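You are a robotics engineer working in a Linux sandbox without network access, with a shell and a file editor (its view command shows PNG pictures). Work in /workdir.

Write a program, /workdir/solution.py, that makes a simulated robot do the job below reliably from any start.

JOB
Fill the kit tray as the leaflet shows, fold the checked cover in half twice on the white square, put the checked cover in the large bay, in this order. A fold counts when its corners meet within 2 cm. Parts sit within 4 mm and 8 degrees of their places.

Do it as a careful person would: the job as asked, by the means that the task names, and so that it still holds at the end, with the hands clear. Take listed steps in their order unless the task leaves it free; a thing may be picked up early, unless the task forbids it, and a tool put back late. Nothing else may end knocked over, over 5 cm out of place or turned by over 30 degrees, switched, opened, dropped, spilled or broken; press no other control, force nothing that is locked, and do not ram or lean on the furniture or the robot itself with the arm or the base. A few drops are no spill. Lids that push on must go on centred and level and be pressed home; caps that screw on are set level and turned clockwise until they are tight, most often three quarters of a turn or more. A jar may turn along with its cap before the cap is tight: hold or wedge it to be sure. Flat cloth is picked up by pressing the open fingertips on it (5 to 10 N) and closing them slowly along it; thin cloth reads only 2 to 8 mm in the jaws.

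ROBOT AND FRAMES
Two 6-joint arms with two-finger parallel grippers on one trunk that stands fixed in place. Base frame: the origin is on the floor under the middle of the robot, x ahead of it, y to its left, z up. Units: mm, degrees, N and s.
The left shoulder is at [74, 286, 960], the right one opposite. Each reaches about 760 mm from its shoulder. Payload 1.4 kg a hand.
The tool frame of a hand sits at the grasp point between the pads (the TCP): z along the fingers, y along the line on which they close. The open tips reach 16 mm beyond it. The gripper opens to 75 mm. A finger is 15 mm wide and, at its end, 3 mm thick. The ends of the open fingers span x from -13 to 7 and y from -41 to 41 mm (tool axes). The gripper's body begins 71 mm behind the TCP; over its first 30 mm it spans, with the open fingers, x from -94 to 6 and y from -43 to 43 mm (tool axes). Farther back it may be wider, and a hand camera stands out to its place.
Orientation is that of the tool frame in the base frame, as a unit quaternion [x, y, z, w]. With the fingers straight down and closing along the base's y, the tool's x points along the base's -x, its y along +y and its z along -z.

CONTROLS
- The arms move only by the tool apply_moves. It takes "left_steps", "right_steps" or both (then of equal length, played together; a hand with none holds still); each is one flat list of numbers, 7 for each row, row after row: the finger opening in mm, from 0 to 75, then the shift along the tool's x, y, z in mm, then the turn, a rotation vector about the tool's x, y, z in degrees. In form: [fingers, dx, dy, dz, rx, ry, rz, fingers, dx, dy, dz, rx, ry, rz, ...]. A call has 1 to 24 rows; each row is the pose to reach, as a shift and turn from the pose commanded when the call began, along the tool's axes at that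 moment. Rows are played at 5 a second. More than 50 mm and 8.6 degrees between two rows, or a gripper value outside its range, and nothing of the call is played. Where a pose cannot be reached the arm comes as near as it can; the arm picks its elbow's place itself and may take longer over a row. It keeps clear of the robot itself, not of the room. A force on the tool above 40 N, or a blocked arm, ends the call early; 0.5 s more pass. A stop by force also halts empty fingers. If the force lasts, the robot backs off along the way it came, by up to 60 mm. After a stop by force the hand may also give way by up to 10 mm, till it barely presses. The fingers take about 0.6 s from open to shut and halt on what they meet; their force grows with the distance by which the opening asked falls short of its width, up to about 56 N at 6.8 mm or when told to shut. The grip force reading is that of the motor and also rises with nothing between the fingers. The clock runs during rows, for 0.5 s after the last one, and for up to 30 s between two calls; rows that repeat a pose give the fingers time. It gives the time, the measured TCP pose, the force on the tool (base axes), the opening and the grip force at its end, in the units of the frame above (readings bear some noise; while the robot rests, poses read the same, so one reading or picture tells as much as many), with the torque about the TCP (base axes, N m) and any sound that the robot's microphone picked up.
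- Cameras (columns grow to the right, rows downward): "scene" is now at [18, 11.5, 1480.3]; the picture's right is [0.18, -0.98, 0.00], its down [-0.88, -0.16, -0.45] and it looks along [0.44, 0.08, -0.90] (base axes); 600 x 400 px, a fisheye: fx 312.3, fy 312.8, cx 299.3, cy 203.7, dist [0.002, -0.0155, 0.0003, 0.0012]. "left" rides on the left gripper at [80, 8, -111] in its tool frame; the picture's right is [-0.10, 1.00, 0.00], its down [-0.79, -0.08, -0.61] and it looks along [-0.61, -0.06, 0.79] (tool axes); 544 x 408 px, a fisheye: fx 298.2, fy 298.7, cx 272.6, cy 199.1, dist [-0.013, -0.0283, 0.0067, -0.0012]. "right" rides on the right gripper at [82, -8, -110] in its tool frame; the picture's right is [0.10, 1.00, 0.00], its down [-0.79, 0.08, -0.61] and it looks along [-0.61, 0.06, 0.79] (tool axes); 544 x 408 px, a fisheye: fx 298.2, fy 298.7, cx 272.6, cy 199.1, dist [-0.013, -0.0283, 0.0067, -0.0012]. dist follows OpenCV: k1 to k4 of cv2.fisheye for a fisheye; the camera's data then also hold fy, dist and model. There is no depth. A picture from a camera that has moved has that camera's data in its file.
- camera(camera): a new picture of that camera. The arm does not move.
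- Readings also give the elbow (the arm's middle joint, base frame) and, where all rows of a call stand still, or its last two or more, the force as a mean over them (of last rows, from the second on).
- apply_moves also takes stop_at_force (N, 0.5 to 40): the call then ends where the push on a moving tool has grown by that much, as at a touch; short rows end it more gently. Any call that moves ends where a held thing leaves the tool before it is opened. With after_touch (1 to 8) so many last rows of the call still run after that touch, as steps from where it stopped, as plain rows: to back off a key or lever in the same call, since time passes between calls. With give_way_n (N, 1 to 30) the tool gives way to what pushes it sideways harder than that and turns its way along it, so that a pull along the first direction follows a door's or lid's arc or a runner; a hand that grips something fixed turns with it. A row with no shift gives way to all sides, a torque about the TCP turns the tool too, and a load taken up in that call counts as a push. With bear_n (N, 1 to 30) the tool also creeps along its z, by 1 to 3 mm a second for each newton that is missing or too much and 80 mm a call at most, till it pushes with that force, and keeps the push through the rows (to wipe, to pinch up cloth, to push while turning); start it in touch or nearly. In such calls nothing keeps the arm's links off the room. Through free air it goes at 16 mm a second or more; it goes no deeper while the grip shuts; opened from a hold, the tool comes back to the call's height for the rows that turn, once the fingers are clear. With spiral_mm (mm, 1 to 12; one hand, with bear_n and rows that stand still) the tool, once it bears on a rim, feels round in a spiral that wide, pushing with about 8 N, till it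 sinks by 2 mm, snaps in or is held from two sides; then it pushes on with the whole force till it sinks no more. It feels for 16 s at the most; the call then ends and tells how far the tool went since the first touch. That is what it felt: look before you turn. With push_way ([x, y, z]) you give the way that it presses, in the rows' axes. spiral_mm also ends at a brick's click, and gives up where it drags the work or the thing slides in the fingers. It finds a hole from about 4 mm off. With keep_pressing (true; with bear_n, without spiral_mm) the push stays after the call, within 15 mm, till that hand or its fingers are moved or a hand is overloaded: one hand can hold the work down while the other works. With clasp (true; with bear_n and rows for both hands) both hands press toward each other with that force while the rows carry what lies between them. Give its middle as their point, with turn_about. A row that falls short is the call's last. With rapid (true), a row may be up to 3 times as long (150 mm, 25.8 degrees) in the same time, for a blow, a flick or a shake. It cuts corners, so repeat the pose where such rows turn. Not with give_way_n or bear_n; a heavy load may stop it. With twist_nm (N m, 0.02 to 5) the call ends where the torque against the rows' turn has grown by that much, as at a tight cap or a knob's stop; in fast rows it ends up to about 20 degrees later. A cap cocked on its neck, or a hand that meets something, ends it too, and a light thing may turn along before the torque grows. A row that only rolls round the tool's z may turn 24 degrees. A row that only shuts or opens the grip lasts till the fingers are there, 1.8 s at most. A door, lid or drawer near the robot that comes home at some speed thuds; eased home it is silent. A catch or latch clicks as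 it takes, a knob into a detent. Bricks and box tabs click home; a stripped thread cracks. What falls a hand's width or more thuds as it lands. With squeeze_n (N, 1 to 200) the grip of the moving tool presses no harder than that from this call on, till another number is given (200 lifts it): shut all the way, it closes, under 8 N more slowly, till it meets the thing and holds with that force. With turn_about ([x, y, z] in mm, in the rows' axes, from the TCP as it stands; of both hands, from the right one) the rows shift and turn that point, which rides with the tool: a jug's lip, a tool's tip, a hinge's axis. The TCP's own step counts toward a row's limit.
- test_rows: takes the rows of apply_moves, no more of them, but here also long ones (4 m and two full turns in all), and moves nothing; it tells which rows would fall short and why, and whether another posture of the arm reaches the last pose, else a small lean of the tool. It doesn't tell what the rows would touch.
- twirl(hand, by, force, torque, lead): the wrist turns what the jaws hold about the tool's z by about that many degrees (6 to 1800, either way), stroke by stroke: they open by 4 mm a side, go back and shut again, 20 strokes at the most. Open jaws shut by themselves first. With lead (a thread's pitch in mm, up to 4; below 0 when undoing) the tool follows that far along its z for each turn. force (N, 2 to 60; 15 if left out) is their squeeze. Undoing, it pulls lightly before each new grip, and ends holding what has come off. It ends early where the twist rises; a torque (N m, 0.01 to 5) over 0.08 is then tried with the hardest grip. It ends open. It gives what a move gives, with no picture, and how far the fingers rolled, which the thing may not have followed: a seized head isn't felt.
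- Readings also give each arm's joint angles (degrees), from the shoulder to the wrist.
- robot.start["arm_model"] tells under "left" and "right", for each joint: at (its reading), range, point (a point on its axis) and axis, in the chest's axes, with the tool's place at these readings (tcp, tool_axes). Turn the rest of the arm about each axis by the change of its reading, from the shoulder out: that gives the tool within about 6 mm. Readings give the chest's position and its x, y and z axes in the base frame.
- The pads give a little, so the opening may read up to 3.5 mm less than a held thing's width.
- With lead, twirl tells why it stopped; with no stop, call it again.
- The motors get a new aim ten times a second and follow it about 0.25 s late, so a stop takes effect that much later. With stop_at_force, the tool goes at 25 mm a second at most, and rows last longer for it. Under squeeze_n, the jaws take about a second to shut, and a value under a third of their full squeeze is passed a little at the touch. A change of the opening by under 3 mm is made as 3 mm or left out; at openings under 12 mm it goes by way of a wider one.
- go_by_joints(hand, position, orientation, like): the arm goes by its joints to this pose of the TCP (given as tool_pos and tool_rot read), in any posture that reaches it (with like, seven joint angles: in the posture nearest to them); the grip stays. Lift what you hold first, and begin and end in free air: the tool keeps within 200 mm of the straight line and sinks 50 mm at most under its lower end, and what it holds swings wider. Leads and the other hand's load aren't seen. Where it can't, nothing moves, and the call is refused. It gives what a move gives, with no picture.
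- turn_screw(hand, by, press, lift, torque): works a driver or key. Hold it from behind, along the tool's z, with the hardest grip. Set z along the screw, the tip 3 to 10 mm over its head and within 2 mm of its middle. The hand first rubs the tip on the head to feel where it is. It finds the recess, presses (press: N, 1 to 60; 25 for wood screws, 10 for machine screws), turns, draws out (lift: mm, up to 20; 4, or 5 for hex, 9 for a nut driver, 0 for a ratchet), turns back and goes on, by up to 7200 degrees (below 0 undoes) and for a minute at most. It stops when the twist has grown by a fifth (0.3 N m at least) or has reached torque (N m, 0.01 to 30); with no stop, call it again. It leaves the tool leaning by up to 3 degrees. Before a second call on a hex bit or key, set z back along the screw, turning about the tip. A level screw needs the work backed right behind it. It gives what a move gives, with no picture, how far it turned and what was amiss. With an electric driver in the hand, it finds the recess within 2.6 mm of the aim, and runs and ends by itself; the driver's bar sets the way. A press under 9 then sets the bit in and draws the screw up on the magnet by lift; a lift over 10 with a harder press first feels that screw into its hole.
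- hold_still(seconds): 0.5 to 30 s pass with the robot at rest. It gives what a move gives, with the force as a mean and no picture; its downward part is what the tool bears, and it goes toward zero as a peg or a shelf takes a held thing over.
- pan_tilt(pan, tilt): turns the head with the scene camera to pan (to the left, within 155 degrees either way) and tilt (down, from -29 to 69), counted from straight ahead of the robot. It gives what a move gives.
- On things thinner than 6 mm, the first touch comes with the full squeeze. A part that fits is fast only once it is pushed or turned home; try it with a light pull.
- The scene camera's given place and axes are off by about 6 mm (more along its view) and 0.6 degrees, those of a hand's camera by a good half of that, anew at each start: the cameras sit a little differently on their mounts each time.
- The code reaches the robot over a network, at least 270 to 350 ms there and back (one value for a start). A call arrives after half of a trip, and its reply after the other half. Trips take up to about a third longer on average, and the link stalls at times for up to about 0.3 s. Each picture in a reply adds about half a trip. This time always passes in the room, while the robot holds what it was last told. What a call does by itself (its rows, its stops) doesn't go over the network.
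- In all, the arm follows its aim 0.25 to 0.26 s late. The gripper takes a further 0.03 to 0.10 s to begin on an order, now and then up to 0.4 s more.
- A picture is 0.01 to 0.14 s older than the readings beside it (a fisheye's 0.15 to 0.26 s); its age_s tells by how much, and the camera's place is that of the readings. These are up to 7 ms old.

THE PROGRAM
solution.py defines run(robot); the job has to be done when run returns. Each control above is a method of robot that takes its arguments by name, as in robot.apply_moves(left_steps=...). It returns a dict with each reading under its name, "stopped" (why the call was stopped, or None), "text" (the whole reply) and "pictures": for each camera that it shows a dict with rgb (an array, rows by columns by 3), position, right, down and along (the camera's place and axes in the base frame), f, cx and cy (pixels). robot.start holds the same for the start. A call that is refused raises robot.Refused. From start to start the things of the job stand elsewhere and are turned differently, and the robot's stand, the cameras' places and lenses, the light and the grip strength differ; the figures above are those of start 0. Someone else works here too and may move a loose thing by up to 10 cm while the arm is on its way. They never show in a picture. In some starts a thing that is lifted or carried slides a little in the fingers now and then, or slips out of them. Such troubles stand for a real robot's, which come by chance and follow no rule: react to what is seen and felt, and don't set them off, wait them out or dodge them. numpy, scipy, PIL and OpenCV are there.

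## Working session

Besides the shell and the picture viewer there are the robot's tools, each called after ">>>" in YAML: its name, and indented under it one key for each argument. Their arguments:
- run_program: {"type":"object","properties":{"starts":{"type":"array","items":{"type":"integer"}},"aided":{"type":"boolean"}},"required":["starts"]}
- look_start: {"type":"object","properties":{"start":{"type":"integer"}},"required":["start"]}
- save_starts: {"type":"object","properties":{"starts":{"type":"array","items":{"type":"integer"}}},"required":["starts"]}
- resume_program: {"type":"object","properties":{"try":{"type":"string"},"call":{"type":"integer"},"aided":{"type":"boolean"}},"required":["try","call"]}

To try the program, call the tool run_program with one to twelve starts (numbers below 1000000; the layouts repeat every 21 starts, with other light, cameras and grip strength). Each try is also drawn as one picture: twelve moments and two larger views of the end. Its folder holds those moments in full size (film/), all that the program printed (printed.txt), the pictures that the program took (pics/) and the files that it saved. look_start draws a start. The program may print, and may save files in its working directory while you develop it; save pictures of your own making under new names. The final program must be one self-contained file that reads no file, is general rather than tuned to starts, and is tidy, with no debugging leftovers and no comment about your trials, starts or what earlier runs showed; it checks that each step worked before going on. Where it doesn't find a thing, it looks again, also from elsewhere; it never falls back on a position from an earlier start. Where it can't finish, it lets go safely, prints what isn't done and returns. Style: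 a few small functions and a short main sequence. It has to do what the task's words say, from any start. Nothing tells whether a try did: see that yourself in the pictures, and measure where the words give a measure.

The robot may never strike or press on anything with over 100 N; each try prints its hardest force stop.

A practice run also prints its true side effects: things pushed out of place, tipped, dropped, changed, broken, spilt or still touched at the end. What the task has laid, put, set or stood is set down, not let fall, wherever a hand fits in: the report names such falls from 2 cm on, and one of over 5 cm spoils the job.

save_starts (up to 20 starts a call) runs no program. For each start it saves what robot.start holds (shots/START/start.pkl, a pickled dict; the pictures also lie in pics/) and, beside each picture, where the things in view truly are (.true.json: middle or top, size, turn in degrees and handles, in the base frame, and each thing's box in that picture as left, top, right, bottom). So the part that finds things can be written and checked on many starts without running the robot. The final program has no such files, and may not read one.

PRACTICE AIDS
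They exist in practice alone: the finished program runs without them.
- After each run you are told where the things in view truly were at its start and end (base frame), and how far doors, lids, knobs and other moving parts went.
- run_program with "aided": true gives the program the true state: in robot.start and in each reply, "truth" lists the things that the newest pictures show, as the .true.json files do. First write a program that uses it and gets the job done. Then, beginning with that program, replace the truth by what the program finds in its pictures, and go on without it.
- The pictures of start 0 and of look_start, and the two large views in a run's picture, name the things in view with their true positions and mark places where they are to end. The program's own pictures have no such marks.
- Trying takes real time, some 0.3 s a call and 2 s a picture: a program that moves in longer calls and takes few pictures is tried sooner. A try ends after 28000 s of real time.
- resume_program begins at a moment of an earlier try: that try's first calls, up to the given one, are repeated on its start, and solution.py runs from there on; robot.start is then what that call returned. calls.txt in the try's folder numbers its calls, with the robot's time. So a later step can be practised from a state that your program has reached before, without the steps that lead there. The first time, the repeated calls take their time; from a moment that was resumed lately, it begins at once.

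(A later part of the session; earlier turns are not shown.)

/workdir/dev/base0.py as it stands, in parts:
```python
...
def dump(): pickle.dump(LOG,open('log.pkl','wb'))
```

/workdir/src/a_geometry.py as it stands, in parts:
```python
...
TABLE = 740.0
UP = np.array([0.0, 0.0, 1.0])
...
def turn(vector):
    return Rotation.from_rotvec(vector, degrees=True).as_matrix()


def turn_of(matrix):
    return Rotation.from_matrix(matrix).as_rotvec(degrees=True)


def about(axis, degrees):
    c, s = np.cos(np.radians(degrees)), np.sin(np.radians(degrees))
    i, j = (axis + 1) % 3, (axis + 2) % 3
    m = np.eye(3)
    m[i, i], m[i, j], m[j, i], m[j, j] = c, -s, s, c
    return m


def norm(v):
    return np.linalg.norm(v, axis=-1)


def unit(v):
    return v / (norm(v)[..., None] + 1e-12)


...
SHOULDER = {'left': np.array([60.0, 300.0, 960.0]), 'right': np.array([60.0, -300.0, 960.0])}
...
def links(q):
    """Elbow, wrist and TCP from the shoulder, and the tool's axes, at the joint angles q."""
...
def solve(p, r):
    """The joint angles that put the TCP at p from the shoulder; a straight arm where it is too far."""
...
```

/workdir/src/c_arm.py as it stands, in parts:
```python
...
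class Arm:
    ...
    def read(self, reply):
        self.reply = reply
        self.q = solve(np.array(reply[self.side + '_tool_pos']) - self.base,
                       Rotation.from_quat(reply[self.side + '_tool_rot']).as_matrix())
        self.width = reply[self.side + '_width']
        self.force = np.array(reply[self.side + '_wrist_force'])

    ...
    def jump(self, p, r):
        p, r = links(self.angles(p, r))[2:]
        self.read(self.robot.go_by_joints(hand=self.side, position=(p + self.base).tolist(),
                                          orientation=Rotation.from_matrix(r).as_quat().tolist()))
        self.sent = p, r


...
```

```bash
cd /workdir && cat > src/b_vision.py <<'E'


# ---------------------------------------------------------------- pictures

class View:
    """A fisheye picture and the pose (p, r) of its camera."""

    def __init__(self, picture):
        self.rgb = np.asarray(picture['rgb'], np.float32)
        self.p = np.array(picture['position'], float)
        self.r = Rotation.from_matrix(np.array([picture[k] for k in ('right', 'down', 'along')]).T).as_matrix()
        self.focal = np.array([picture['f'], picture['fy']])
        self.centre = np.array([picture['cx'], picture['cy']])
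        self.dist = np.array(picture['dist'])
        self.soft = cv2.GaussianBlur(self.rgb, (0, 0), 0.7)

    def stretch(self, angle):
        s, k = angle * angle, self.dist
        return 1 + s * (k[0] + s * (k[1] + s * (k[2] + s * k[3])))

    def pixels(self, points):
        """Where points in the camera's own axes show."""
        off = np.hypot(points[..., 0], points[..., 1]) + 1e-9
        angle = np.minimum(np.arctan2(off, points[..., 2]), 1.4)
        return points[..., :2] * (angle * self.stretch(angle) / off)[..., None] * self.focal + self.centre

    def own(self, points):
        return (np.asarray(points, float) - self.p) @ self.r

    def project(self, points):
        return self.pixels(self.own(points))

    def rays(self, pixels):
        m = (np.asarray(pixels, float) - self.centre) / self.focal
        angle = off = norm(m) + 1e-9
        for _ in range(6):
            angle = off / self.stretch(angle)
        return np.concatenate([m * (np.sin(angle) / off)[..., None], np.cos(angle)[..., None]], -1) @ self.r.T

    def on_level(self, pixels, height):
        rays = self.rays(pixels)
        return self.p + rays * ((TABLE + height - self.p[2]) / rays[..., 2])[..., None]


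def sample(image, pixels):
    """The image at the pixels; zero outside it."""
    flat = pixels.astype(np.float32).reshape(-1, pixels.shape[-2], 2)
    return cv2.remap(image, flat, None, cv2.INTER_LINEAR).reshape(pixels.shape[:-1] + image.shape[2:])


def blur(image, sigma):
    return cv2.GaussianBlur(image.astype(np.float32), (0, 0), sigma)


def disc(radius):
    return cv2.getStructuringElement(cv2.MORPH_ELLIPSE, (2 * radius + 1, 2 * radius + 1))


def grow(mask, radius):
    return cv2.dilate(mask.astype(np.uint8), disc(radius)) > 0


def shrink(mask, radius):
    return cv2.erode(mask.astype(np.uint8), disc(radius)) > 0


def dark(view):
    """The robot's own dark grey, and the black corners of the picture."""
    rgb = blur(view.rgb, 1.2)
    top = rgb.max(2)
    return grow(shrink(((top - rgb.min(2) < 0.25 * top) & (top < 135)) | (top < 35), 1), 1)


def wood(view):
    red, green, blue = np.moveaxis(view.soft, 2, 0)
    return (green > 0.62 * red) & (green < 0.97 * red) & (blue < 0.84 * green)


# An outline is an array of samples: a point, a point farther along the edge and a point on its darker side.

def straight(a, b, outward, spacing=6.0):
    a, b = np.array(a, float), np.array(b, float)
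    n = max(2, int(norm(b - a) / spacing))
    points = a + (b - a) * ((np.arange(n) + 0.5) / n)[:, None]
    return np.stack([points, points + 0.2 * unit(b - a), points + 0.2 * np.array(outward)], 1)


def circle(centre, radius, outward=1, n=36):
    a = np.arange(n) * 2 * np.pi / n
    spokes = np.stack([np.cos(a), np.sin(a), 0 * a], 1)
    points = np.array(centre) + radius * spokes
    return np.stack([points, points + 0.2 * np.cross(UP, spokes), points + 0.2 * outward * spokes], 1)


def edge_points(view, shade, outline, span, usable):
    """For each sample, the sharpest fall of shade within span pixels across it: place, normal, whether found."""
    seen = view.pixels(outline)
    start, along = seen[:, 0], unit(seen[:, 1] - seen[:, 0])
    across = along[:, ::-1] * [-1, 1]
    across *= np.sign((across * (seen[:, 2] - start)).sum(1))[:, None]
    steps = np.arange(-span - 1, span + 1.01, 0.5)
    spots = start[:, None] + across[:, None] * steps[:, None]
    profile = sum(sample(shade, spots + k * along[:, None]) for k in (-1, 0, 1)) / 3
    fall = profile[:, :-2] - profile[:, 2:]
    best, rows = fall[:, 1:-1].argmax(1) + 1, np.arange(len(fall))
    before, peak, after = fall[rows, best - 1], fall[rows, best], fall[rows, best + 1]
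    offset = steps[best + 1] + 0.25 * (before - after) / np.minimum(before - 2 * peak + after, -1e-6)
    visible = sample(usable, start[None])[0] > 0.99
    return start + across * offset[:, None], across, visible & (peak >= np.maximum(before, after)) & (peak > 0.02), visible


def fit_outline(view, shade, model, spread, spans, usable):
    """Fit the numbers of model, zero to within spread, to the edges. Gives them and each sample's fit and sight."""
    x = np.zeros(len(spread))
    usable = usable.astype(np.float32)
    for span in spans:
        targets, across, found, visible = edge_points(view, shade, model(x), span, usable)

        def misses(y):
            return ((view.pixels(model(y)[:, 0]) - targets) * across).sum(1)
        slopes = np.stack([(misses(x + 0.01 * e) - misses(x)) / 0.01 for e in np.eye(len(x))], 1)
        for _ in range(4):
            miss = misses(x)
            weights = found / (1 + (miss / (0.25 * span)) ** 2) / span ** 2
            prior = 1 / np.array(spread, float) ** 2
            x = x - np.linalg.solve(slopes.T @ (slopes * weights[:, None]) + np.diag(prior),
                                    slopes.T @ (weights * miss) + prior * x)
    return x, found & (abs(misses(x)) < 0.8), visible


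def brightness(view):
    return np.log(view.soft[..., 1] + 10)


# ---------------------------------------------------------------- the tray

TRAY_HALF = np.array([100.0, 163.0])
WALL_TOP, CUP_TOP, FLOOR = 36.0, 29.0, 5.0
WALLS = [((-98, -161), (-98, 161)), ((98, -161), (98, 161)), ((-98, -161), (98, -161)), ((-98, 161), (98, 161)),
         ((-98, 31), (98, 31))]
CUPS = [((0, 66), 13.8), ((-64, 66), 27.1), ((-64, 128), 24.95)]


def tray_outline(half=2.0):
    """Both edges of the light tops of the walls and cups, about the tray's middle on the table."""
    parts = []
    for a, b in WALLS:
        a, b = np.array([*a, WALL_TOP]), np.array([*b, WALL_TOP])
        along = unit(b - a)
        for side in (np.cross(UP, along), -np.cross(UP, along)):
            parts.append(straight(a + 4 * along + half * side, b - 4 * along + half * side, side))
    for centre, radius in CUPS:
        parts += [circle([*centre, CUP_TOP], radius + s * half, s) for s in (1, -1)]
    return np.concatenate(parts)


TRAY_EDGES, TRAY_RIDGES = tray_outline(), tray_outline(0.0)[::3, 0]


def fit_tray(view, p, r, spans, usable):
    """Refine the tray's pose (p, r) in the camera's axes. Also gives the share and count of the edges that fit."""
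    def model(x):
        return TRAY_EDGES @ (r @ turn(x[3:])).T + p + x[:3]
    x, good, visible = fit_outline(view, brightness(view), model, [30] * 3 + [8] * 3, spans, usable)
    return p + x[:3], r @ turn(x[3:]), good.sum() / max(visible.sum(), 1), good.sum()


def ridges(view, width):
    light = brightness(view)
    return np.minimum(cv2.morphologyEx(light, cv2.MORPH_TOPHAT, disc(width)), 0.2) * wood(view)


def search_tray(view, p, r, usable):
    """The tray's pose in a hand camera's axes, where the camera may point some degrees off."""
    ridge = blur(ridges(view, 5) * usable, 2.5)
    grid = np.arange(-9, 9.1, 0.75)
    guesses = []
    for roll in np.arange(-7.5, 7.6, 1.5):
        spins = turn([(a, b, roll) for a in grid for b in grid])
        scores = sample(ridge, view.pixels((TRAY_RIDGES @ r.T + p) @ spins.transpose(0, 2, 1))).sum(1)
        guesses += [(scores[i], spins[i]) for i in np.argsort(-scores)[:1]]
    guesses.sort(key=lambda guess: -guess[0])
    fits = [fit_tray(view, spin @ p, spin @ r, (6, 5, 4, 3, 2, 2), usable) for _, spin in guesses[:3]]
    return max(fits, key=lambda fit: fit[3])
E
cat > dev/lib.py <<'E'
import glob,pickle,sys,time,json
for _f in sorted(glob.glob('/workdir/src/[a-y]_*.py')): exec(compile(open(_f).read(),_f,'exec'))
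np.set_printoptions(precision=2,suppress=True,linewidth=200)
def load(run): return pickle.load(open(f'/workdir/runs/{run}/log.pkl','rb'))
def draw(view,pts,col=(0,255,0),im=None,k=2):
    if im is None: im=cv2.resize(view.rgb.astype(np.uint8)[...,::-1],None,fx=k,fy=k,interpolation=cv2.INTER_CUBIC)
    for u in np.reshape(pts,(-1,2)): cv2.circle(im,tuple(int(round(c)) for c in ((u+.5)*k-.5)*4),3,col,-1,cv2.LINE_AA,2)
    return im
def sheet(ims,cols,fn='/workdir/m.png',flip=False):
    ims=[np.ascontiguousarray(i[::-1,::-1]) if flip else i for i in ims]
    while len(ims)%cols: ims.append(np.zeros_like(ims[0]))
    cv2.imwrite(fn,np.vstack([np.hstack(ims[i:i+cols]) for i in range(0,len(ims),cols)]))
E
cat > dev/t6.py <<'E'
exec(open('/workdir/dev/lib.py').read())
out={}
for s in (4,5,12):
    L=load(f'012_start{s}'); tray=np.array([t for t in L[0]['truth'] if t['name']=='large bay'][0]['top'])+[0,65,-5]
    res=[];t0=time.time()
    for l in L[1:]:
        v=View(l['pic']); us=~grow(dark(v),3); us[:3]=us[-3:]=0; us[:,:3]=us[:,-3:]=0
        p,r,share,n=search_tray(v,v.own(tray),v.r.T,us)
        res.append(dict(side=l['side'],q=l['q'],way=l['way'],aim=l['aim'],p=p,r=r,share=share,n=n,vp=v.p,vr=v.r,w=l['w']))
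    print(s,time.time()-t0,' '.join(f"{x['share']:.2f}/{x['n']}" for x in res)); out[s]=(tray,res)
pickle.dump(out,open('/workdir/dev/fits12.pkl','wb'))
E
python3 dev/t6.py
```

```text
4 17.375658750534058 0.89/499 0.82/445 0.83/465 0.79/355 0.83/419 0.88/408 0.77/375 0.95/499 0.94/549 0.81/436 0.96/558 0.93/514 0.88/407 0.98/464 0.89/413 0.92/413 0.95/496 0.93/498 0.92/514 0.91/373 0.90/411 0.94/452 0.87/436 0.87/439 0.89/497 0.90/430 0.95/491 0.97/501 0.95/454 0.80/416 0.95/525 0.92/447 0.80/427 0.83/422 0.81/326 0.91/419 0.92/431 0.70/390 0.76/441 0.65/359 0.53/320 0.70/397 0.88/503 0.86/391 0.87/452 0.81/460 0.78/443 0.88/395 0.84/499 0.71/428 0.68/386 0.78/440 0.77/447 0.78/456 0.69/379 0.54/315 0.65/387 0.61/360 0.89/420 0.89/495 0.76/428 0.66/402 0.80/471 0.90/473 0.62/355 0.62/363 0.84/456 0.57/329 0.67/406 0.58/343 0.80/382 0.79/399
5 15.09829044342041 0.98/573 0.85/412 0.93/473 0.99/450 0.97/445 0.87/382 0.98/425 0.92/471 0.79/388 0.94/487 0.83/379 0.95/363 0.79/460 0.93/474 0.84/443 0.89/436 0.97/550 0.99/476 0.97/543 0.99/444 0.98/448 0.85/422 0.89/380 0.95/393 0.98/518 0.85/398 0.95/512 0.73/422 0.96/476 0.97/576 0.77/363 0.99/493 0.98/430 0.87/439 0.91/453 0.92/416 0.65/322 0.80/425 0.91/489 0.79/413 0.74/450 0.81/472 0.80/401 0.97/473 0.88/507 0.82/463 0.76/363 0.86/404 0.87/437 0.93/538 0.91/516 0.86/438 0.78/430 0.97/440 0.90/493 0.89/396 0.85/458 0.84/441 0.88/454 0.81/461 0.77/447 0.81/461 0.93/503 0.86/489 0.82/471 0.81/420 0.94/474 0.88/462 0.87/482 0.86/503 0.78/456 0.89/408
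12 15.18584132194519 0.99/440 0.95/466 0.93/458 0.78/297 0.97/348 0.97/367 0.79/384 0.97/352 0.86/366 0.95/396 1.00/448 0.91/301 0.79/404 0.78/365 0.96/426 0.99/396 0.98/465 0.88/447 0.99/382 0.81/345 0.98/413 0.71/412 0.99/457 0.97/431 0.96/424 0.96/424 0.98/453 0.95/325 0.95/451 0.98/385 0.95/408 0.84/350 0.98/445 0.92/469 0.99/409 0.86/359 0.63/387 0.71/366 0.95/414 0.75/389 0.70/390 0.82/342 0.94/420 0.87/426 0.78/440 0.96/446 0.81/324 0.75/368 0.92/462 0.90/438 0.70/369 0.75/434 0.79/410 0.96/432 0.66/296 0.67/366 0.93/413 0.91/478 0.74/316 0.91/473 0.75/407 0.78/361 0.71/383 0.68/322 0.92/450 0.80/429 0.90/410 0.59/292 0.88/449 0.77/333 0.86/392 0.94/442
```

```bash
cd /workdir && cat > dev/t7.py <<'E'
exec(open('/workdir/dev/lib.py').read())
F=pickle.load(open('/workdir/dev/fits12.pkl','rb'))
def feats(q):
    el,wr,p,r=links(q); rad=unit(np.array([*wr[:2],0])); tan=np.cross(UP,rad)
    hand=p+r@[-44,0,-90]
    Rp=about(2,q[0])@about(1,q[1]+q[2]+q[3]-180); piv=wr-74*Rp[:,2]
    g1=(0.25*el+0.4*wr+0.35*hand)@rad/400; g2=(0.55*(wr-el)+0.45*(hand-el))@rad/300; g3=(hand-wr)@rad/100
    g4=np.cross(hand-piv,-UP)@Rp[:,0]/100
    return np.array([g1,g2,g3,g4])
terms={'off':[3]*6,'mount':[5,5,5,.6,.6,.6],'flex':[3]*4,'back':[1]*6,'base':[5]*3,'gain':[2]*6,'sin':[2]*12,'len':[3]*4,'tilt':[1]*2}
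def predict(e,P):
    q=e['q']; d=P.get('off',0)+np.zeros(6)
    if 'flex' in P: d[1:5]+=P['flex']*e['g']
    if 'back' in P: d+=P['back']*e['way']
    if 'gain' in P: d+=P['gain']*(q-[0,40,80,60,0,0])/60
    if 'sin' in P: d+=P['sin'][:6]*np.sin(np.radians(q))+P['sin'][6:]*np.cos(np.radians(q))
    el,wr,p,r=links(q+d)
    if 'len' in P: p=p+unit(el)*P['len'][0]+unit(wr-el)*P['len'][1]+np.cross(UP,unit(wr*[1,1,0]))*P['len'][2]+unit(wr*[1,1,0])*P['len'][3]
    if 'tilt' in P: T=turn([*P['tilt'],0]); p=T@p; r=T@r
    p=p+SHOULDER[e['side']]+P.get('base',0)
    m=P.get('mount',np.zeros(6))
    return p+r@(e['mp']+m[:3]), r@turn(m[3:])@e['mr']
for names in (['off','mount'],['off','mount','flex'],['off','mount','flex','back'],['off','mount','flex','back','base'],['off','mount','flex','back','gain'],['off','mount','flex','back','sin'],['off','mount','flex','back','base','len','tilt']):
  print(names)
  for s,(tray,res) in F.items():
    for side in ('right','left'):
        E=[e for e in res if e['side']==side]
        for e in E:
            p,r=links(e['q'])[2:]; e['mp']=(e['vp']-p-SHOULDER[side])@r; e['mr']=r.T@e['vr']; e['g']=feats(e['q'])
            e['cr']=e['r'].T; e['tp']=tray-e['cr']@e['p']
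        sp=np.concatenate([terms[n] for n in names])
        def un(x):
            P={};i=0
            for n in names: P[n]=x[i:i+len(terms[n])]; i+=len(terms[n])
            return P
        def rs(x):
            P=un(x); o=[]
            for e in E:
                p,r=predict(e,P); o.append(np.r_[p+r@e['p']-tray,turn_of(r@e['r'])])
            return np.array(o)
        sol=least_squares(lambda x:np.r_[(rs(x)/[1,1,1,.2,.2,.2]).ravel(),x/sp],np.zeros(len(sp)),loss='soft_l1')
        r=rs(sol.x); P=un(sol.x)
        print(' ',s,side[0],np.sqrt((r**2).mean(0)),*( [P[n] for n in names] if len(names)==4 else [P[names[-1]]]))
E
python3 dev/t7.py
```

```text
['off', 'mount']
  4 r [1.11 1.23 1.77 0.23 0.3  0.2 ] [ 0.81  1.44 -3.69 -0.   -0.27 -0.14]
  4 l [1.47 2.14 1.26 0.32 0.24 0.19] [-1.09  0.24 -2.28 -0.02 -0.2   0.07]
  5 r [4.7  3.85 3.33 0.23 0.32 0.2 ] [-3.42 -1.58  9.2  -0.13 -0.35  0.11]
  5 l [1.94 1.84 1.24 0.27 0.2  0.21] [-1.08 -4.98  4.24 -0.31 -0.68  0.01]
  12 r [1.81 1.58 0.89 0.17 0.32 0.22] [-1.41  1.83  2.53  0.01 -0.12  0.04]
  12 l [2.79 3.05 1.6  0.31 0.33 0.21] [ 1.02 -0.16 -6.74 -0.23 -0.03  0.12]
['off', 'mount', 'flex']
  4 r [1.19 1.19 0.74 0.28 0.27 0.21] [ 1.46 -1.83  0.62  0.38]
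  4 l [1.14 1.57 1.1  0.29 0.19 0.19] [ 0.69  1.8   1.15 -0.83]
  5 r [2.96 3.98 2.07 0.39 0.32 0.22] [-2.34  0.42 -0.09 -1.69]
  5 l [1.62 1.56 1.12 0.25 0.24 0.2 ] [ 0.83 -1.71  0.9  -0.58]
  12 r [1.07 1.44 0.97 0.24 0.21 0.21] [ 0.24  0.58  0.76 -0.42]
  12 l [1.48 2.61 1.09 0.37 0.23 0.21] [-0.86 -0.85  1.19 -1.62]
['off', 'mount', 'flex', 'back']
  4 r [1.17 1.01 0.62 0.29 0.26 0.12] [ 1.8  -2.73  1.85 -1.62 -2.36  3.07] [ 0.62  1.2  -2.65 -0.07 -0.25 -0.13] [ 1.64 -1.5   0.54  0.44] [-0.14 -0.06 -0.05 -0.05 -0.04 -0.03]
  4 l [0.98 1.1  0.85 0.26 0.17 0.13] [ 0.69 -0.12 -3.6   2.25 -0.73 -2.19] [-1.07  0.6  -2.31 -0.06 -0.2   0.05] [ 0.81  2.    0.71 -0.88] [-0.18 -0.09 -0.04 -0.1  -0.09 -0.12]
  5 r [2.62 3.42 1.74 0.36 0.31 0.17] [-1.41  4.16 -7.35  6.91  0.4  -1.58] [-3.29 -0.48  2.51 -0.17 -0.41  0.07] [-1.88  2.38 -0.71 -2.51] [-0.25 -0.18 -0.08 -0.19 -0.23 -0.08]
  5 l [1.02 1.08 1.08 0.22 0.2  0.15] [-0.86  0.01 -0.42  1.68  4.04  2.17] [-1.3  -4.63  4.13 -0.34 -0.62 -0.  ] [ 0.85 -1.64  0.64 -1.  ] [-0.18 -0.02  0.02 -0.06 -0.21 -0.03]
  12 r [0.83 1.17 0.82 0.22 0.2  0.14] [-0.89  0.08 -2.57  2.86  0.07 -2.84] [-1.58  1.85  3.19 -0.01 -0.11  0.03] [ 0.39  1.01  0.49 -0.15] [-0.16 -0.07 -0.04 -0.1   0.02 -0.03]
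  12 l [1.02 2.37 1.04 0.37 0.23 0.19] [ 0.56  2.96 -4.34  5.35  1.65 -4.  ] [ 1.1  -0.29 -6.48 -0.22  0.    0.13] [-0.45  0.31  0.84 -1.67] [-0.17 -0.03  0.06 -0.04 -0.03 -0.06]
['off', 'mount', 'flex', 'back', 'base']
  4 r [0.49 0.6  0.54 0.13 0.14 0.08] [-9.84  4.97  8.6 ]
  4 l [0.91 0.95 0.8  0.23 0.19 0.12] [ 1.43 -0.32  7.23]
  5 r [0.93 0.8  0.58 0.15 0.24 0.11] [19.83 -3.08  6.88]
  5 l [0.9  0.74 1.03 0.13 0.19 0.15] [-0.35 -4.74  7.27]
  12 r [0.53 0.51 0.5  0.1  0.18 0.11] [ 7.62 -3.47  8.17]
  12 l [0.84 1.22 1.12 0.3  0.26 0.17] [11.47 -2.13  6.16]
['off', 'mount', 'flex', 'back', 'gain']
  4 r [1.06 0.98 0.62 0.31 0.24 0.12] [-0.11  0.67  0.05 -0.86 -0.46  0.  ]
  4 l [0.91 1.03 0.82 0.27 0.15 0.12] [-0.05 -1.28 -0.18 -0.68 -0.17  0.03]
  5 r [1.9  2.71 1.7  0.32 0.32 0.25] [-0.98 -2.33  0.16 -1.99  0.93 -0.01]
  5 l [0.93 0.87 1.11 0.22 0.2  0.16] [-0.34 -0.25  0.17 -0.45  1.    0.05]
  12 r [0.75 1.02 0.63 0.23 0.19 0.12] [-0.29 -0.43 -0.89 -1.    0.78  0.05]
  12 l [1.09 1.94 1.04 0.34 0.23 0.2 ] [-0.77 -2.2  -0.31 -0.79  1.11  0.04]
['off', 'mount', 'flex', 'back', 'sin']
  4 r [1.04 0.96 0.61 0.3  0.24 0.11] [ 0.04  0.27  0.2  -0.32 -0.44 -0.04  0.32 -0.72 -0.03  0.74 -1.79  0.19]
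  4 l [0.87 1.02 0.81 0.27 0.15 0.12] [ 0.29 -0.74  0.41  0.17 -0.25  0.03 -0.58  0.35  0.22  0.81 -0.2  -0.08]
  5 r [1.89 2.63 1.72 0.33 0.33 0.26] [-1.33 -2.37  0.34 -0.21  0.77  0.05 -0.91  0.42 -0.15  2.1  -0.94  0.08]
  5 l [0.93 0.85 1.1  0.22 0.19 0.15] [ 0.47  0.1   0.09 -0.81  0.84  0.08 -0.81  0.1  -0.1   0.08  1.27 -0.09]
  12 r [0.73 0.85 0.62 0.22 0.19 0.12] [-0.49 -0.76  0.42  0.56  0.02  0.09 -0.39 -0.24  0.77  1.44 -3.39 -0.02]
  12 l [0.88 1.79 1.01 0.32 0.22 0.2 ] [ 0.34 -1.66  2.26  0.31  0.9   0.08 -1.82 -0.06  0.28  0.92  1.53 -0.12]
['off', 'mount', 'flex', 'back', 'base', 'len', 'tilt']
  4 r [0.49 0.5  0.47 0.12 0.13 0.08] [-0.03 -0.39]
  4 l [0.68 0.73 0.65 0.17 0.16 0.1 ] [-0.11 -1.14]
  5 r [0.68 0.51 0.44 0.08 0.18 0.09] [-0.32 -0.7 ]
  5 l [0.67 0.5  0.54 0.1  0.13 0.11] [ 0.19 -1.01]
  12 r [0.45 0.47 0.4  0.09 0.17 0.09] [-0.14 -0.34]
  12 l [0.69 0.69 0.54 0.22 0.19 0.11] [-0.3  -1.79]
```

```bash
cd /workdir && python3 - <<'E'
s=open('dev/t7.py').read()
s=s.replace("'base':[5]*3","'base':[30]*3").replace("'tilt':[1]*2","'tilt':[3]*2,'toolrot':[3]*3,'lean':[3]*3").replace("'off':[3]*6","'off':[5]*6")
s=s.replace("    m=P.get('mount'","    if 'toolrot' in P: r=r@turn(P['toolrot'])\n    if 'lean' in P: r=turn(P['lean'])@r\n    m=P.get('mount'")
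a=s.index("for names in"); b=s.index("\n",a)
s=s[:a]+"for names in eval(sys.argv[1]):"+s[b:]
s=s.replace("*( [P[n] for n in names] if len(names)==4 else [P[names[-1]]]))","'c%.0f'%sol.cost,*[np.round(P[n],1) for n in names if n!='back'])")
open('dev/t7.py','w').write(s)
E
python3 dev/t7.py "[['off','mount','back','base'],['off','mount','back','base','tilt'],['off','mount','back','base','tilt','flex'],['off','mount','back','base','toolrot','lean'],['mount','back','base','toolrot','lean']]"
```

```text
['off', 'mount', 'back', 'base']
  4 r [0.48 0.75 0.62 0.15 0.16 0.09] c37 [ 0.7  0.3 -0.2 -2.4 -2.3  4.2] [ 0.7  0.5 -0.7 -0.  -0.2 -0.1] [-10.7   4.    9.4]
  4 l [1.25 1.06 1.05 0.27 0.25 0.12] c86 [ 0.7  0.7 -0.5  1.1 -0.8 -2.2] [-0.8  0.2  0.6 -0.1 -0.2  0. ] [0.9 0.5 9.4]
  5 r [1.2  0.82 0.76 0.14 0.26 0.11] c66 [-0.2 -0.1  0.6  3.9  0.8 -2.8] [-2.8  1.3 -0.6 -0.  -0.4  0. ] [19.4 -3.2  6.1]
  5 l [0.94 0.98 1.13 0.19 0.18 0.16] c71 [-0.4  1.1  0.1 -0.2  3.8  1.8] [-0.3 -4.6  8.2 -0.4 -0.7  0.1] [-2.8 -2.5 15.3]
  12 r [0.73 0.88 0.69 0.13 0.22 0.11] c50 [ 0.  -0.2  0.2  1.3  0.2 -3.8] [-1.5  2.4  2.7  0.  -0.1 -0. ] [ 6.9 -3.8  4.6]
  12 l [1.29 1.26 1.32 0.33 0.3  0.17] c116 [-0.2  0.7 -0.1  3.4  1.3 -3.4] [ 1.6 -0.9 -4.6 -0.3 -0.1  0.1] [11.7 -1.9  6.7]
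['off', 'mount', 'back', 'base', 'tilt']
  4 r [0.49 0.62 0.5  0.14 0.15 0.08] c32 [ 0.7  0.3 -0.2 -2.4 -2.   4.1] [ 0.6  0.4 -0.7 -0.1 -0.2 -0.1] [-10.    3.5   9. ] [-0.2 -0.3]
  4 l [0.81 0.75 0.82 0.19 0.19 0.1 ] c52 [ 0.3  1.  -0.4  1.1 -1.3 -1.8] [-0.9  0.8 -1.2 -0.  -0.2 -0. ] [3.2 1.9 6.5] [ 0.2 -1. ]
  5 r [0.97 0.57 0.56 0.09 0.21 0.09] c44 [-0.1  0.3  0.6  3.9  1.1 -2.9] [-2.6  0.8 -1.9 -0.1 -0.4  0. ] [19.4 -3.9  4.4] [-0.3 -0.6]
  5 l [0.66 0.63 0.59 0.13 0.12 0.11] c36 [-0.7  1.2  0.3 -0.1  3.1  2.4] [-0.1 -3.6  7.6 -0.3 -0.8  0.1] [ 0.4 -1.4 13. ] [ 0.3 -1.1]
  12 r [0.51 0.69 0.63 0.12 0.19 0.1 ] c38 [ 0.1 -0.2  0.4  1.2  0.5 -3.9] [-1.4  2.2  2.3 -0.  -0.1 -0. ] [ 7.8 -4.1  4.2] [-0.3 -0.4]
  12 l [0.76 0.8  0.64 0.24 0.24 0.11] c62 [-0.6  1.7 -0.4  3.9  0.5 -2.9] [ 1.6 -0.4 -6.6 -0.1 -0.   0.1] [14.3  0.5  1.8] [-0.1 -1.6]
['off', 'mount', 'back', 'base', 'tilt', 'flex']
  4 r [0.48 0.52 0.46 0.12 0.13 0.08] c26 [ 0.7 -0.  -0.4 -2.3 -2.   4.1] [ 0.5  0.4  2.3 -0.1 -0.2 -0.1] [-10.    3.9  10.4] [ 0.  -0.5] [0.6 0.3 0.5 0.9]
  4 l [0.7  0.72 0.67 0.17 0.16 0.1 ] c42 [ 0.4  0.5 -0.9  1.1 -1.2 -1.8] [-0.9  0.8  1.9  0.  -0.2 -0. ] [3.2 1.2 8.2] [-0.1 -1.2] [0.7 0.8 0.8 0.8]
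  5 r [0.69 0.52 0.46 0.08 0.19 0.09] c33 [-0.1 -0.1  0.5  3.8  1.2 -2.9] [-2.8  0.8  0.3 -0.1 -0.4  0. ] [20.3 -3.9  7.2] [-0.3 -0.8] [0.7 0.5 0.7 0.7]
  5 l [0.7  0.54 0.56 0.11 0.12 0.11] c33 [-0.8 -0.1  0.6  0.1  3.2  2.4] [-0.3 -3.6  7.9 -0.2 -0.7  0.1] [ 1.4 -2.7 10.5] [ 0.3 -1. ] [ 0.7 -0.1  0.3  0.2]
  12 r [0.45 0.47 0.45 0.09 0.17 0.09] c27 [ 0.1 -0.5  0.4  1.   0.5 -3.9] [-1.6  2.2  5.4 -0.  -0.1 -0. ] [ 8.1 -4.2  7.9] [-0.  -0.4] [0.6 0.3 0.6 0.7]
  12 l [0.7  0.69 0.55 0.22 0.19 0.11] c50 [-0.6  2.1 -1.2  3.7  0.6 -2.9] [ 1.2 -0.5 -1.6 -0.1  0.   0.1] [13.4  1.4  7.5] [-0.4 -1.8] [0.2 0.8 0.8 0.9]
['off', 'mount', 'back', 'base', 'toolrot', 'lean']
  4 r [0.51 0.61 0.51 0.15 0.15 0.09] c32 [ 0.6  0.4 -0.4 -2.2 -1.9  3.2] [ 0.3 -0.3 -1.2 -0.  -0.  -0. ] [-10.1   3.6   9.2] [-0.1 -0.2 -0.9] [-0.3 -0.4  0.1]
  4 l [1.01 0.75 0.87 0.18 0.19 0.1 ] c56 [ 0.5  0.9 -0.8  1.7 -1.5 -1.1] [-1.1  1.4 -1.3 -0.  -0.  -0. ] [3.6 1.1 8.3] [-0.  -0.1  0.7] [ 0.3 -1.1 -0.2]
  5 r [1.02 0.61 0.71 0.09 0.21 0.09] c48 [-0.4  0.1  0.4  4.2  1.3 -2.4] [-3.4  1.2 -2.  -0.  -0.1  0. ] [19.6 -3.4  5.3] [-0.1 -0.3  0.7] [-0.5 -0.6  0.5]
  5 l [0.77 0.56 0.87 0.12 0.13 0.12] c41 [-0.5  1.2  0.1  0.2  2.8  2.5] [-1.5 -2.7  6.   0.  -0.   0.1] [ 0.4 -2.4 15. ] [-0.3 -0.8  0.1] [ 0.3 -1.3 -0.2]
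  12 r [0.61 0.68 0.51 0.12 0.19 0.1 ] c38 [ 0.1 -0.   0.1  1.4  0.6 -3.5] [-1.8  2.3  2.2 -0.1 -0.  -0. ] [ 7.5 -4.5  4.5] [ 0.  -0.1  0.5] [-0.3 -0.5  0.1]
  12 l [0.91 0.78 0.88 0.24 0.25 0.12] c70 [-0.3  1.5 -1.2  4.9  0.4 -2. ] [ 1.6  0.8 -7.2 -0.  -0.   0. ] [14.2 -1.   3.6] [-0.2 -0.   0.9] [-0.  -1.7 -0.5]
['mount', 'back', 'base', 'toolrot', 'lean']
  4 r [1.25 2.71 2.02 0.46 0.18 0.33] c192 [ 0.7 -3.4 -4.7  0.1 -0.1 -0. ] [-1.2  9.9  4.3] [-0.2 -0.1 -3.1] [-0.8 -3.3  1.4]
  4 l [1.67 1.87 2.09 0.47 0.22 0.17] c163 [-1.8  1.8  3.9 -0.1 -0.   0. ] [-0.4  4.8 10.5] [ 0.1 -0.2  2.9] [0.1 1.4 1.2]
  5 r [2.25 6.91 2.99 1.16 0.31 0.26] c437 [-3.1  3.1  8.8 -0.  -0.   0. ] [ 1.6 -8.  16.5] [-0.1 -0.4  2.5] [-1.   4.3 -0.5]
  5 l [1.99 1.12 2.68 0.16 0.33 0.38] c171 [-0.7 -3.9  5.3  0.1 -0.  -0. ] [2.3 1.4 4.8] [-0.5 -0.8 -3.9] [ 3.3 -2.9 -1.4]
  12 r [0.9  2.61 1.26 0.33 0.18 0.15] c126 [-1.4  5.2  4.9 -0.1  0.   0. ] [ 1.4 -6.8  7.5] [ 0.1 -0.1  3.6] [-0.6  1.2 -0.1]
  12 l [2.6  3.33 3.82 0.7  0.47 0.16] c329 [ 0.9  1.6  4.8 -0.1  0.1  0. ] [ 3.1 10.7 13.3] [-0.1 -0.4  2. ] [ 3.6  1.8 -1.5]
```

```bash
cd /workdir && cat > dev/t8.py <<'E'
exec(open('/workdir/dev/lib.py').read())
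F=pickle.load(open('/workdir/dev/fits12.pkl','rb'))
ims=[]
for s,idx in ((4,(40,55,59)),(12,(36,67,21))):
    L=load(f'012_start{s}')
    for i in idx:
        e=F[s][1][i]; v=View(L[1+i]['pic']); us=(~grow(dark(v),3)).astype(np.float32)
        o=TRAY_EDGES@e['r'].T+e['p']
        t,a,f,vis=edge_points(v,brightness(v),o,2,us); m=((v.pixels(o[:,0])-t)*a).sum(1)
        im=draw(v,t[f&(abs(m)<.4)],(0,255,0),k=3); draw(v,t[f&(abs(m)>=.4)],(0,0,255),im,3); draw(v,v.pixels(o[:,0])[vis&~f],(255,0,0),im,3)
        c=v.pixels(e['p'])*3; x0=int(np.clip(c[0]-450,0,1632-900)); y0=int(np.clip(c[1]-330,0,1224-600))
        ims.append(im[y0:y0+600,x0:x0+900])
sheet(ims,2,flip=True)
E
python3 dev/t8.py
```

```text
(no output)
```

View /workdir/m.png

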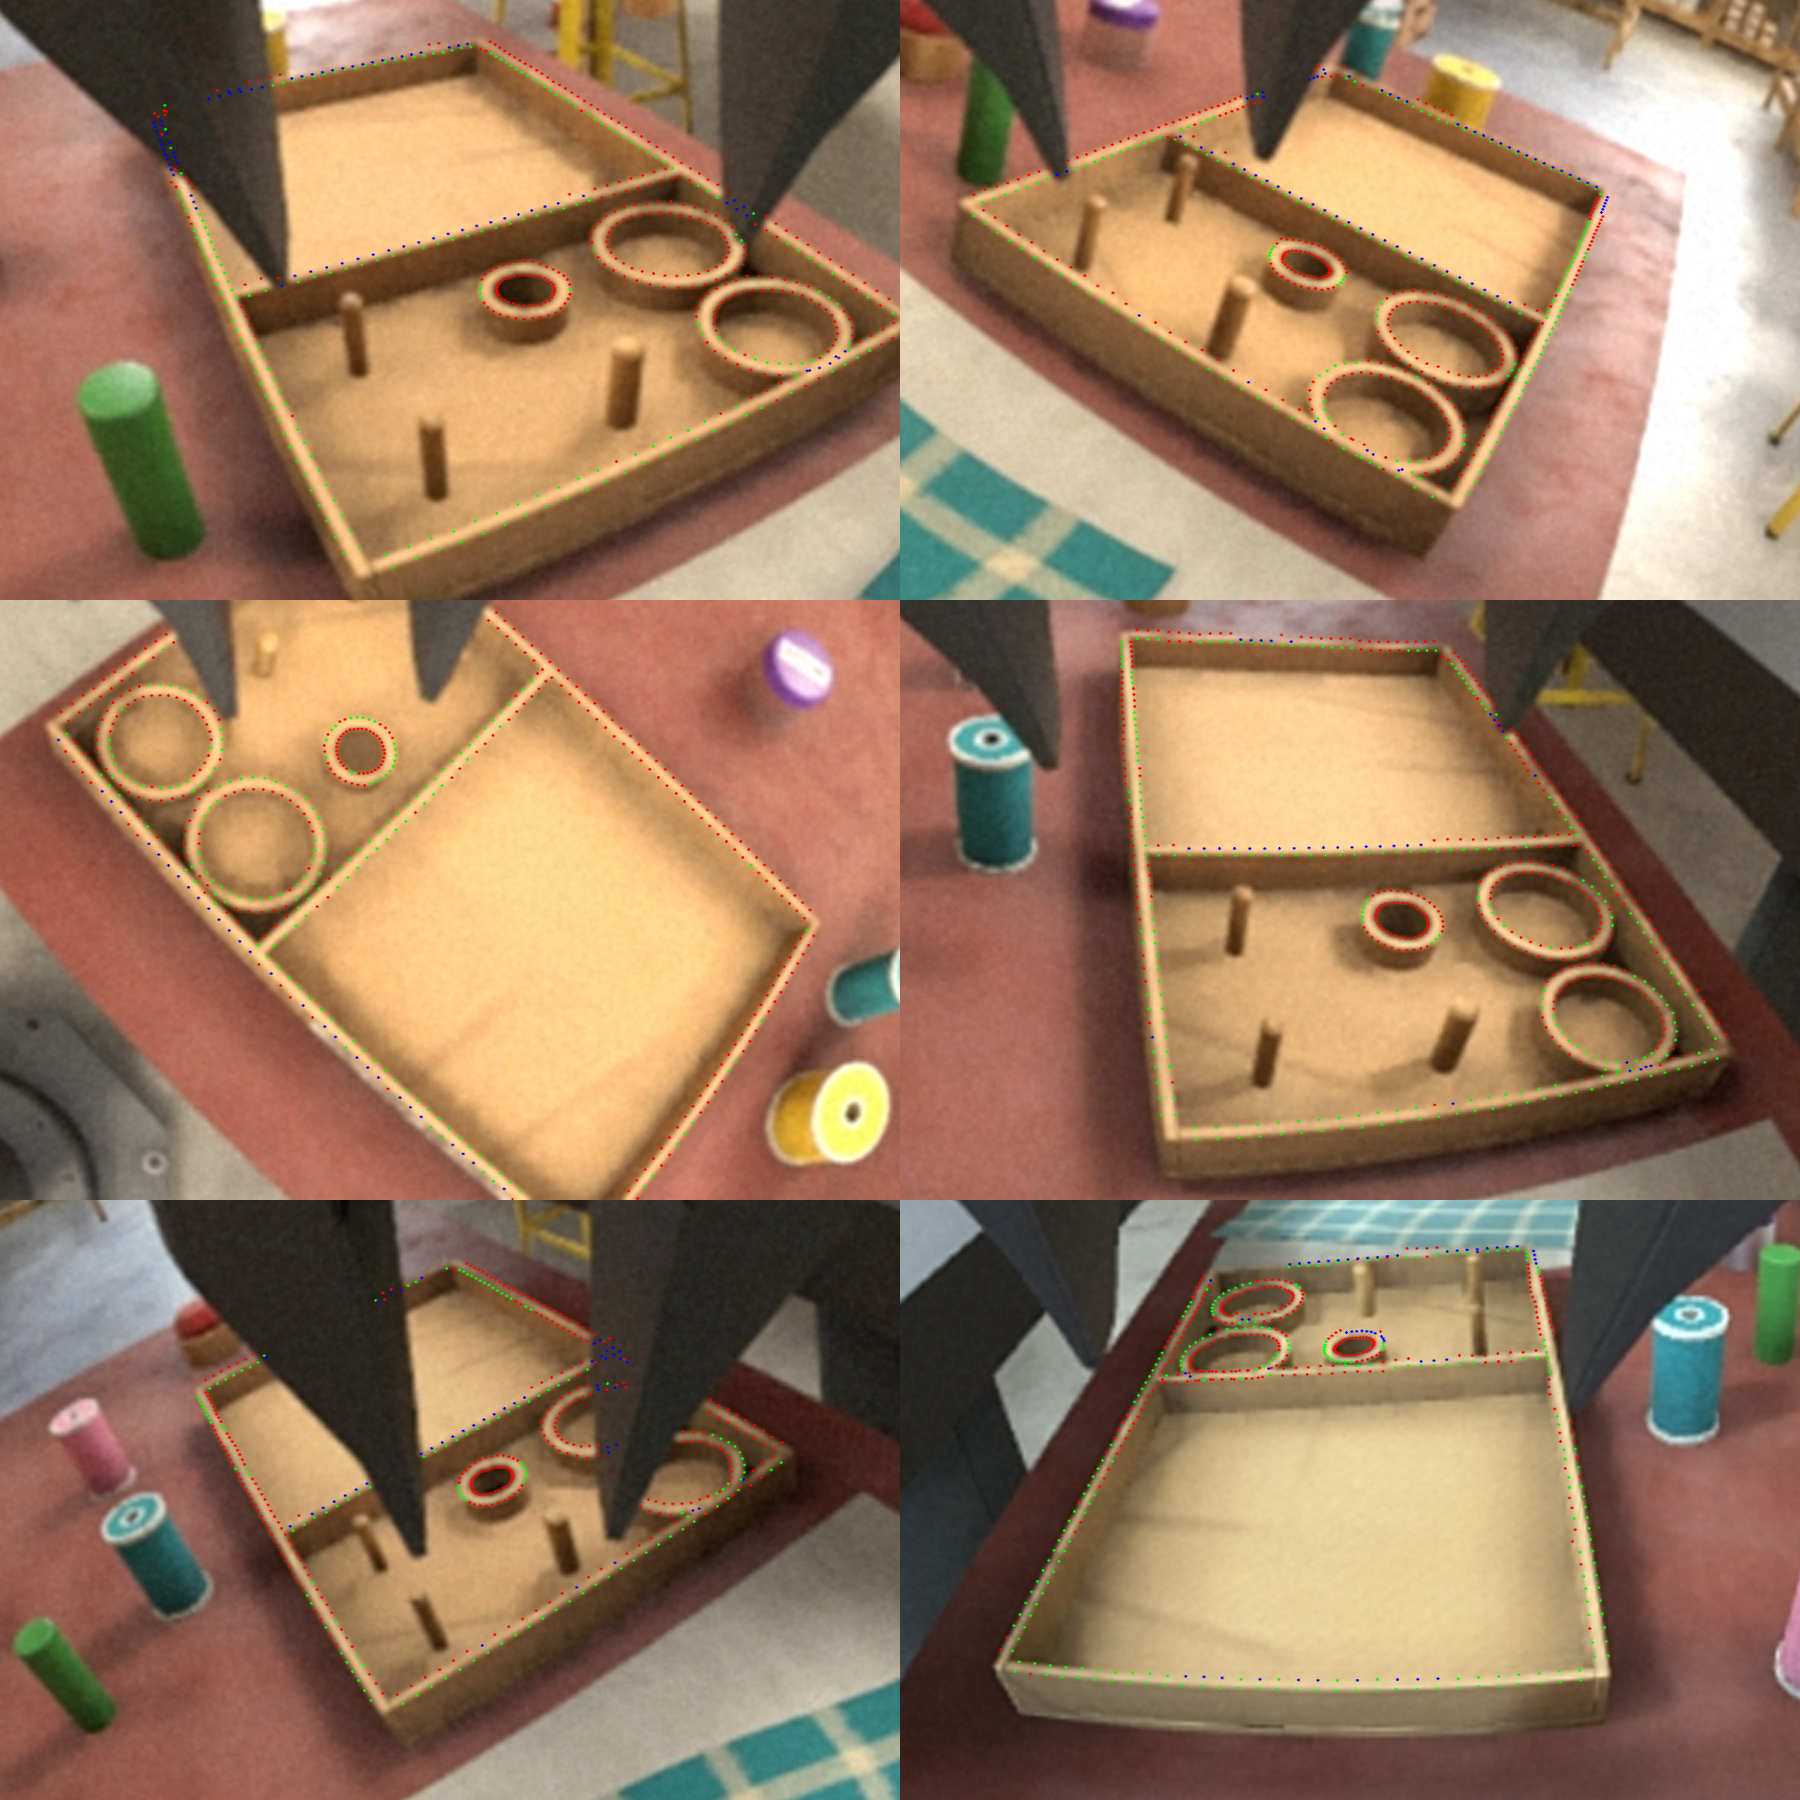

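```bash
cd /workdir && cat > dev/t9.py <<'E'
exec(open('/workdir/dev/lib.py').read())
F=pickle.load(open('/workdir/dev/fits12.pkl','rb'))
V=[]
for s in F:
    L=load(f'012_start{s}')
    for i,e in enumerate(F[s][1]):
        v=View(L[1+i]['pic']); us=~grow(dark(v),3); us[:3]=us[-3:]=0; us[:,:3]=us[:,-3:]=0
        v.rgb=None; V.append((v,us,e))
for g,ch in ((1,1),(1.6,1),(2.2,1),(3,1),(2.2,0)):
    def brightness(view):
        x=(view.soft[...,ch]/255)**g; return x/(blur(x,12)+1e-3)/g
    R=[]
    for v,us,e in V[::3]:
        p,r,sh,n=fit_tray(v,e['p'],e['r'],(2,2,2),us)
        o=TRAY_EDGES@r.T+p; t,a,f,vis=edge_points(v,brightness(v),o,2,us.astype(np.float32)); m=((t-v.pixels(o[:,0]))*a).sum(1)[f]
        R.append((sh,np.median(m),np.median(abs(m-np.median(m))),*turn_of(e['r'].T@r)))
    print(g,ch,np.mean(R,0),np.std(R,0))
E
python3 dev/t9.py
```

```text
1 1 [ 0.93  0.15  0.17 -0.   -0.02 -0.  ] [0.06 0.1  0.05 0.08 0.08 0.03]
1.6 1 [ 0.93  0.03  0.16 -0.01 -0.04 -0.01] [0.06 0.1  0.05 0.12 0.11 0.04]
2.2 1 [ 0.93 -0.07  0.18 -0.01 -0.06 -0.02] [0.06 0.11 0.05 0.14 0.13 0.06]
3 1 [ 0.92 -0.19  0.19 -0.01 -0.07 -0.02] [0.06 0.12 0.05 0.18 0.17 0.07]
2.2 0 [ 0.94 -0.04  0.17 -0.   -0.06 -0.01] [0.06 0.1  0.04 0.13 0.12 0.05]
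```

```bash
cd /workdir && python3 - <<'E'
s=open('src/b_vision.py').read()
s=s.replace("""    return np.log(view.soft[..., 1] + 10)
""","""    light = view.soft[..., 1] ** 1.5
    return light / (1.5 * blur(light, 12) + 10)
""")
s=s.replace("    light = brightness(view)\n    return np.minimum(cv2.morph","    light = np.log(view.soft[..., 1] + 10)\n    return np.minimum(cv2.morph")
open('src/b_vision.py','w').write(s)
E
cat > dev/t10.py <<'E'
exec(open('/workdir/dev/lib.py').read())
F=pickle.load(open('/workdir/dev/fits12.pkl','rb'))
V=[]
for s in F:
    L=load(f'012_start{s}')
    for i,e in enumerate(F[s][1]):
        v=View(L[1+i]['pic']); us=~grow(dark(v),3); us[:3]=us[-3:]=0; us[:,:3]=us[:,-3:]=0
        b=brightness(v); v.rgb=v.soft=None; V.append((v,b,us.astype(np.float32),e))
def model(g):
    parts=[]
    for k,(a,b) in enumerate(WALLS):
        a,b=np.array([*a,WALL_TOP]),np.array([*b,WALL_TOP]); al=unit(b-a); n=np.cross(UP,al)
        for sg in (1,-1):
            o=straight(a+4*al,b-4*al,sg*n)+sg*n*g[0]
            if k==4: o=o+[0,g[2],g[3]]
            if k<2: o=o+[g[4]*(2*k-1),0,g[5]]
            parts.append(o)
    for x,y,z,r in g[6:].reshape(3,4): parts+=[circle([x,y,z],r+s*g[1],s) for s in (1,-1)]
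    return np.concatenate(parts)
g=np.array([2,2,0,0,0,0, 0,66,29,13.8, -64,66,29,27.1, -64,128,29,24.95])
for it in range(4):
    H=np.zeros((len(g),len(g))); b=np.zeros(len(g)); M=model(g); dM=[(model(g+e*.01)[:,0]-M[:,0])/.01 for e in np.eye(len(g))]
    for v,sh,us,e in V:
        t,a,f,vis=edge_points(v,sh,M@e['r'].T+e['p'],2,us)
        fn=lambda P,x:((v.pixels(P@(e['r']@turn(x[3:])).T+e['p']+x[:3])-t)*a).sum(1)[f]
        r=fn(M[:,0],np.zeros(6)); J=np.stack([(fn(M[:,0],x*.01)-r)/.01 for x in np.eye(6)]+[(fn(M[:,0]+d*.01,np.zeros(6))-r)/.01 for d in dM],1)
        w=1/(1+(r/.4)**2); A=J.T@(J*w[:,None]); c=J.T@(w*r); K=A[6:,:6]@np.linalg.inv(A[:6,:6])
        H+=A[6:,6:]-K@A[:6,6:]; b+=c[6:]-K@c[:6]; e['A'],e['c']=A,c
    dg=-np.linalg.solve(H,b); g=g+dg; print(g)
    for v,sh,us,e in V:
        x=-np.linalg.solve(e['A'][:6,:6],e['c'][:6]+e['A'][:6,6:]@dg); e['p']=e['p']+x[:3]; e['r']=e['r']@turn(x[3:])
pickle.dump(F,open('/workdir/dev/fits12.pkl','wb'))
E
python3 dev/t10.py; python3 dev/t7.py "[['off','mount','back','base','flex'],['off','mount','back','base','tilt','flex']]"
```

```text
[  1.93   2.07  -0.06   0.23   0.02   0.2    0.05  66.    28.79  13.8  -63.94  66.02  28.78  27.08 -63.97 128.04  28.74  24.9 ]
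[  1.92   2.08  -0.07   0.29   0.02   0.26   0.07  66.    28.74  13.81 -63.93  66.02  28.72  27.08 -63.96 128.04  28.68  24.9 ]
[  1.92   2.08  -0.07   0.31   0.03   0.28   0.07  66.    28.73  13.81 -63.93  66.02  28.71  27.08 -63.95 128.04  28.66  24.9 ]
[  1.92   2.08  -0.08   0.31   0.03   0.29   0.08  66.    28.73  13.81 -63.93  66.02  28.71  27.08 -63.95 128.04  28.66  24.9 ]
['off', 'mount', 'back', 'base', 'flex']
  4 r [0.48 0.64 0.52 0.11 0.1  0.08] c26 [ 0.6 -0.7 -0.8 -2.3 -2.3  4.3] [ 0.2  0.5  1.5 -0.1 -0.1 -0.1] [-10.5   5.3   9.8] [0.7 0.9 0.4 0.6]
  4 l [0.86 0.9  0.85 0.19 0.1  0.1 ] c52 [ 0.7 -0.7 -3.5  1.  -0.7 -2.2] [-1.   0.7  0.1 -0.  -0.2 -0. ] [ 1.5 -1.1  7.7] [ 1.   3.8  0.4 -0.3]
  5 r [0.98 0.83 0.61 0.15 0.18 0.11] c52 [-0.3 -0.7  0.2  3.7  0.7 -2.8] [-3.3  1.   0.6 -0.1 -0.3 -0. ] [19.3 -2.8  8.7] [ 0.8  0.9  0.6 -0.3]
  5 l [0.92 0.7  1.19 0.12 0.15 0.15] c58 [-0.6 -0.7  1.1  0.3  4.1  1.9] [-0.3 -4.3  6.  -0.3 -0.7  0.1] [-1.3 -4.4  7.6] [ 1.1 -1.2  0.6 -0.6]
  12 r [0.64 0.51 0.5  0.11 0.11 0.11] c29 [ 0.  -1.1 -0.3  1.1  0.  -3.8] [-1.7  2.   5.1 -0.1 -0.1 -0. ] [ 6.9 -2.9  7.8] [1.  1.  0.6 0.2]
  12 l [0.88 1.03 1.2  0.22 0.16 0.15] c71 [-0.2 -0.6 -0.9  3.4  1.6 -3.4] [ 1.8 -0.4 -3.9 -0.1 -0.1  0.1] [12.1 -2.6  6.3] [ 1.3  1.1  0.7 -0.5]
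['off', 'mount', 'back', 'base', 'tilt', 'flex']
  4 r [0.46 0.51 0.36 0.09 0.09 0.07] c19 [ 0.7 -0.  -0.4 -2.3 -2.   4.2] [ 0.2  0.4  1.9 -0.1 -0.1 -0.1] [-10.3   4.2  10. ] [-0.1 -0.6] [0.5 0.3 0.4 0.8]
  4 l [0.66 0.72 0.45 0.14 0.07 0.09] c28 [ 0.4  0.2 -1.   1.  -1.2 -1.9] [-1.   0.8  0.8  0.  -0.1 -0. ] [3.7 0.5 7.6] [-0.  -1.1] [0.7 1.2 0.5 0.7]
  5 r [0.67 0.53 0.46 0.07 0.13 0.09] c27 [-0.2 -0.1  0.4  3.7  1.1 -2.9] [-3.   0.6  0.7 -0.2 -0.3  0. ] [19.8 -3.6  8. ] [-0.3 -0.7] [0.7 0.6 0.8 0.6]
  5 l [0.68 0.49 0.54 0.08 0.09 0.1 ] c26 [-0.8  0.3  0.3  0.1  3.2  2.4] [-0.1 -3.5  7.  -0.2 -0.8  0.1] [ 0.9 -2.2 10.1] [ 0.3 -1.1] [ 0.5 -0.   0.2 -0.1]
  12 r [0.46 0.45 0.3  0.09 0.1  0.08] c19 [ 0.1 -0.5  0.3  1.2  0.4 -3.9] [-1.6  1.9  4.8 -0.1 -0.1 -0. ] [ 7.4 -3.8  6.3] [-0.1 -0.6] [0.7 0.2 0.6 0.6]
  12 l [0.67 0.55 0.45 0.16 0.09 0.09] c30 [-0.6  1.5 -1.   3.6  0.7 -2.9] [ 1.7 -0.1 -2.5 -0.  -0.1  0. ] [14.2  0.9  6.5] [-0.3 -1.6] [0.5 0.9 0.6 0.7]
```

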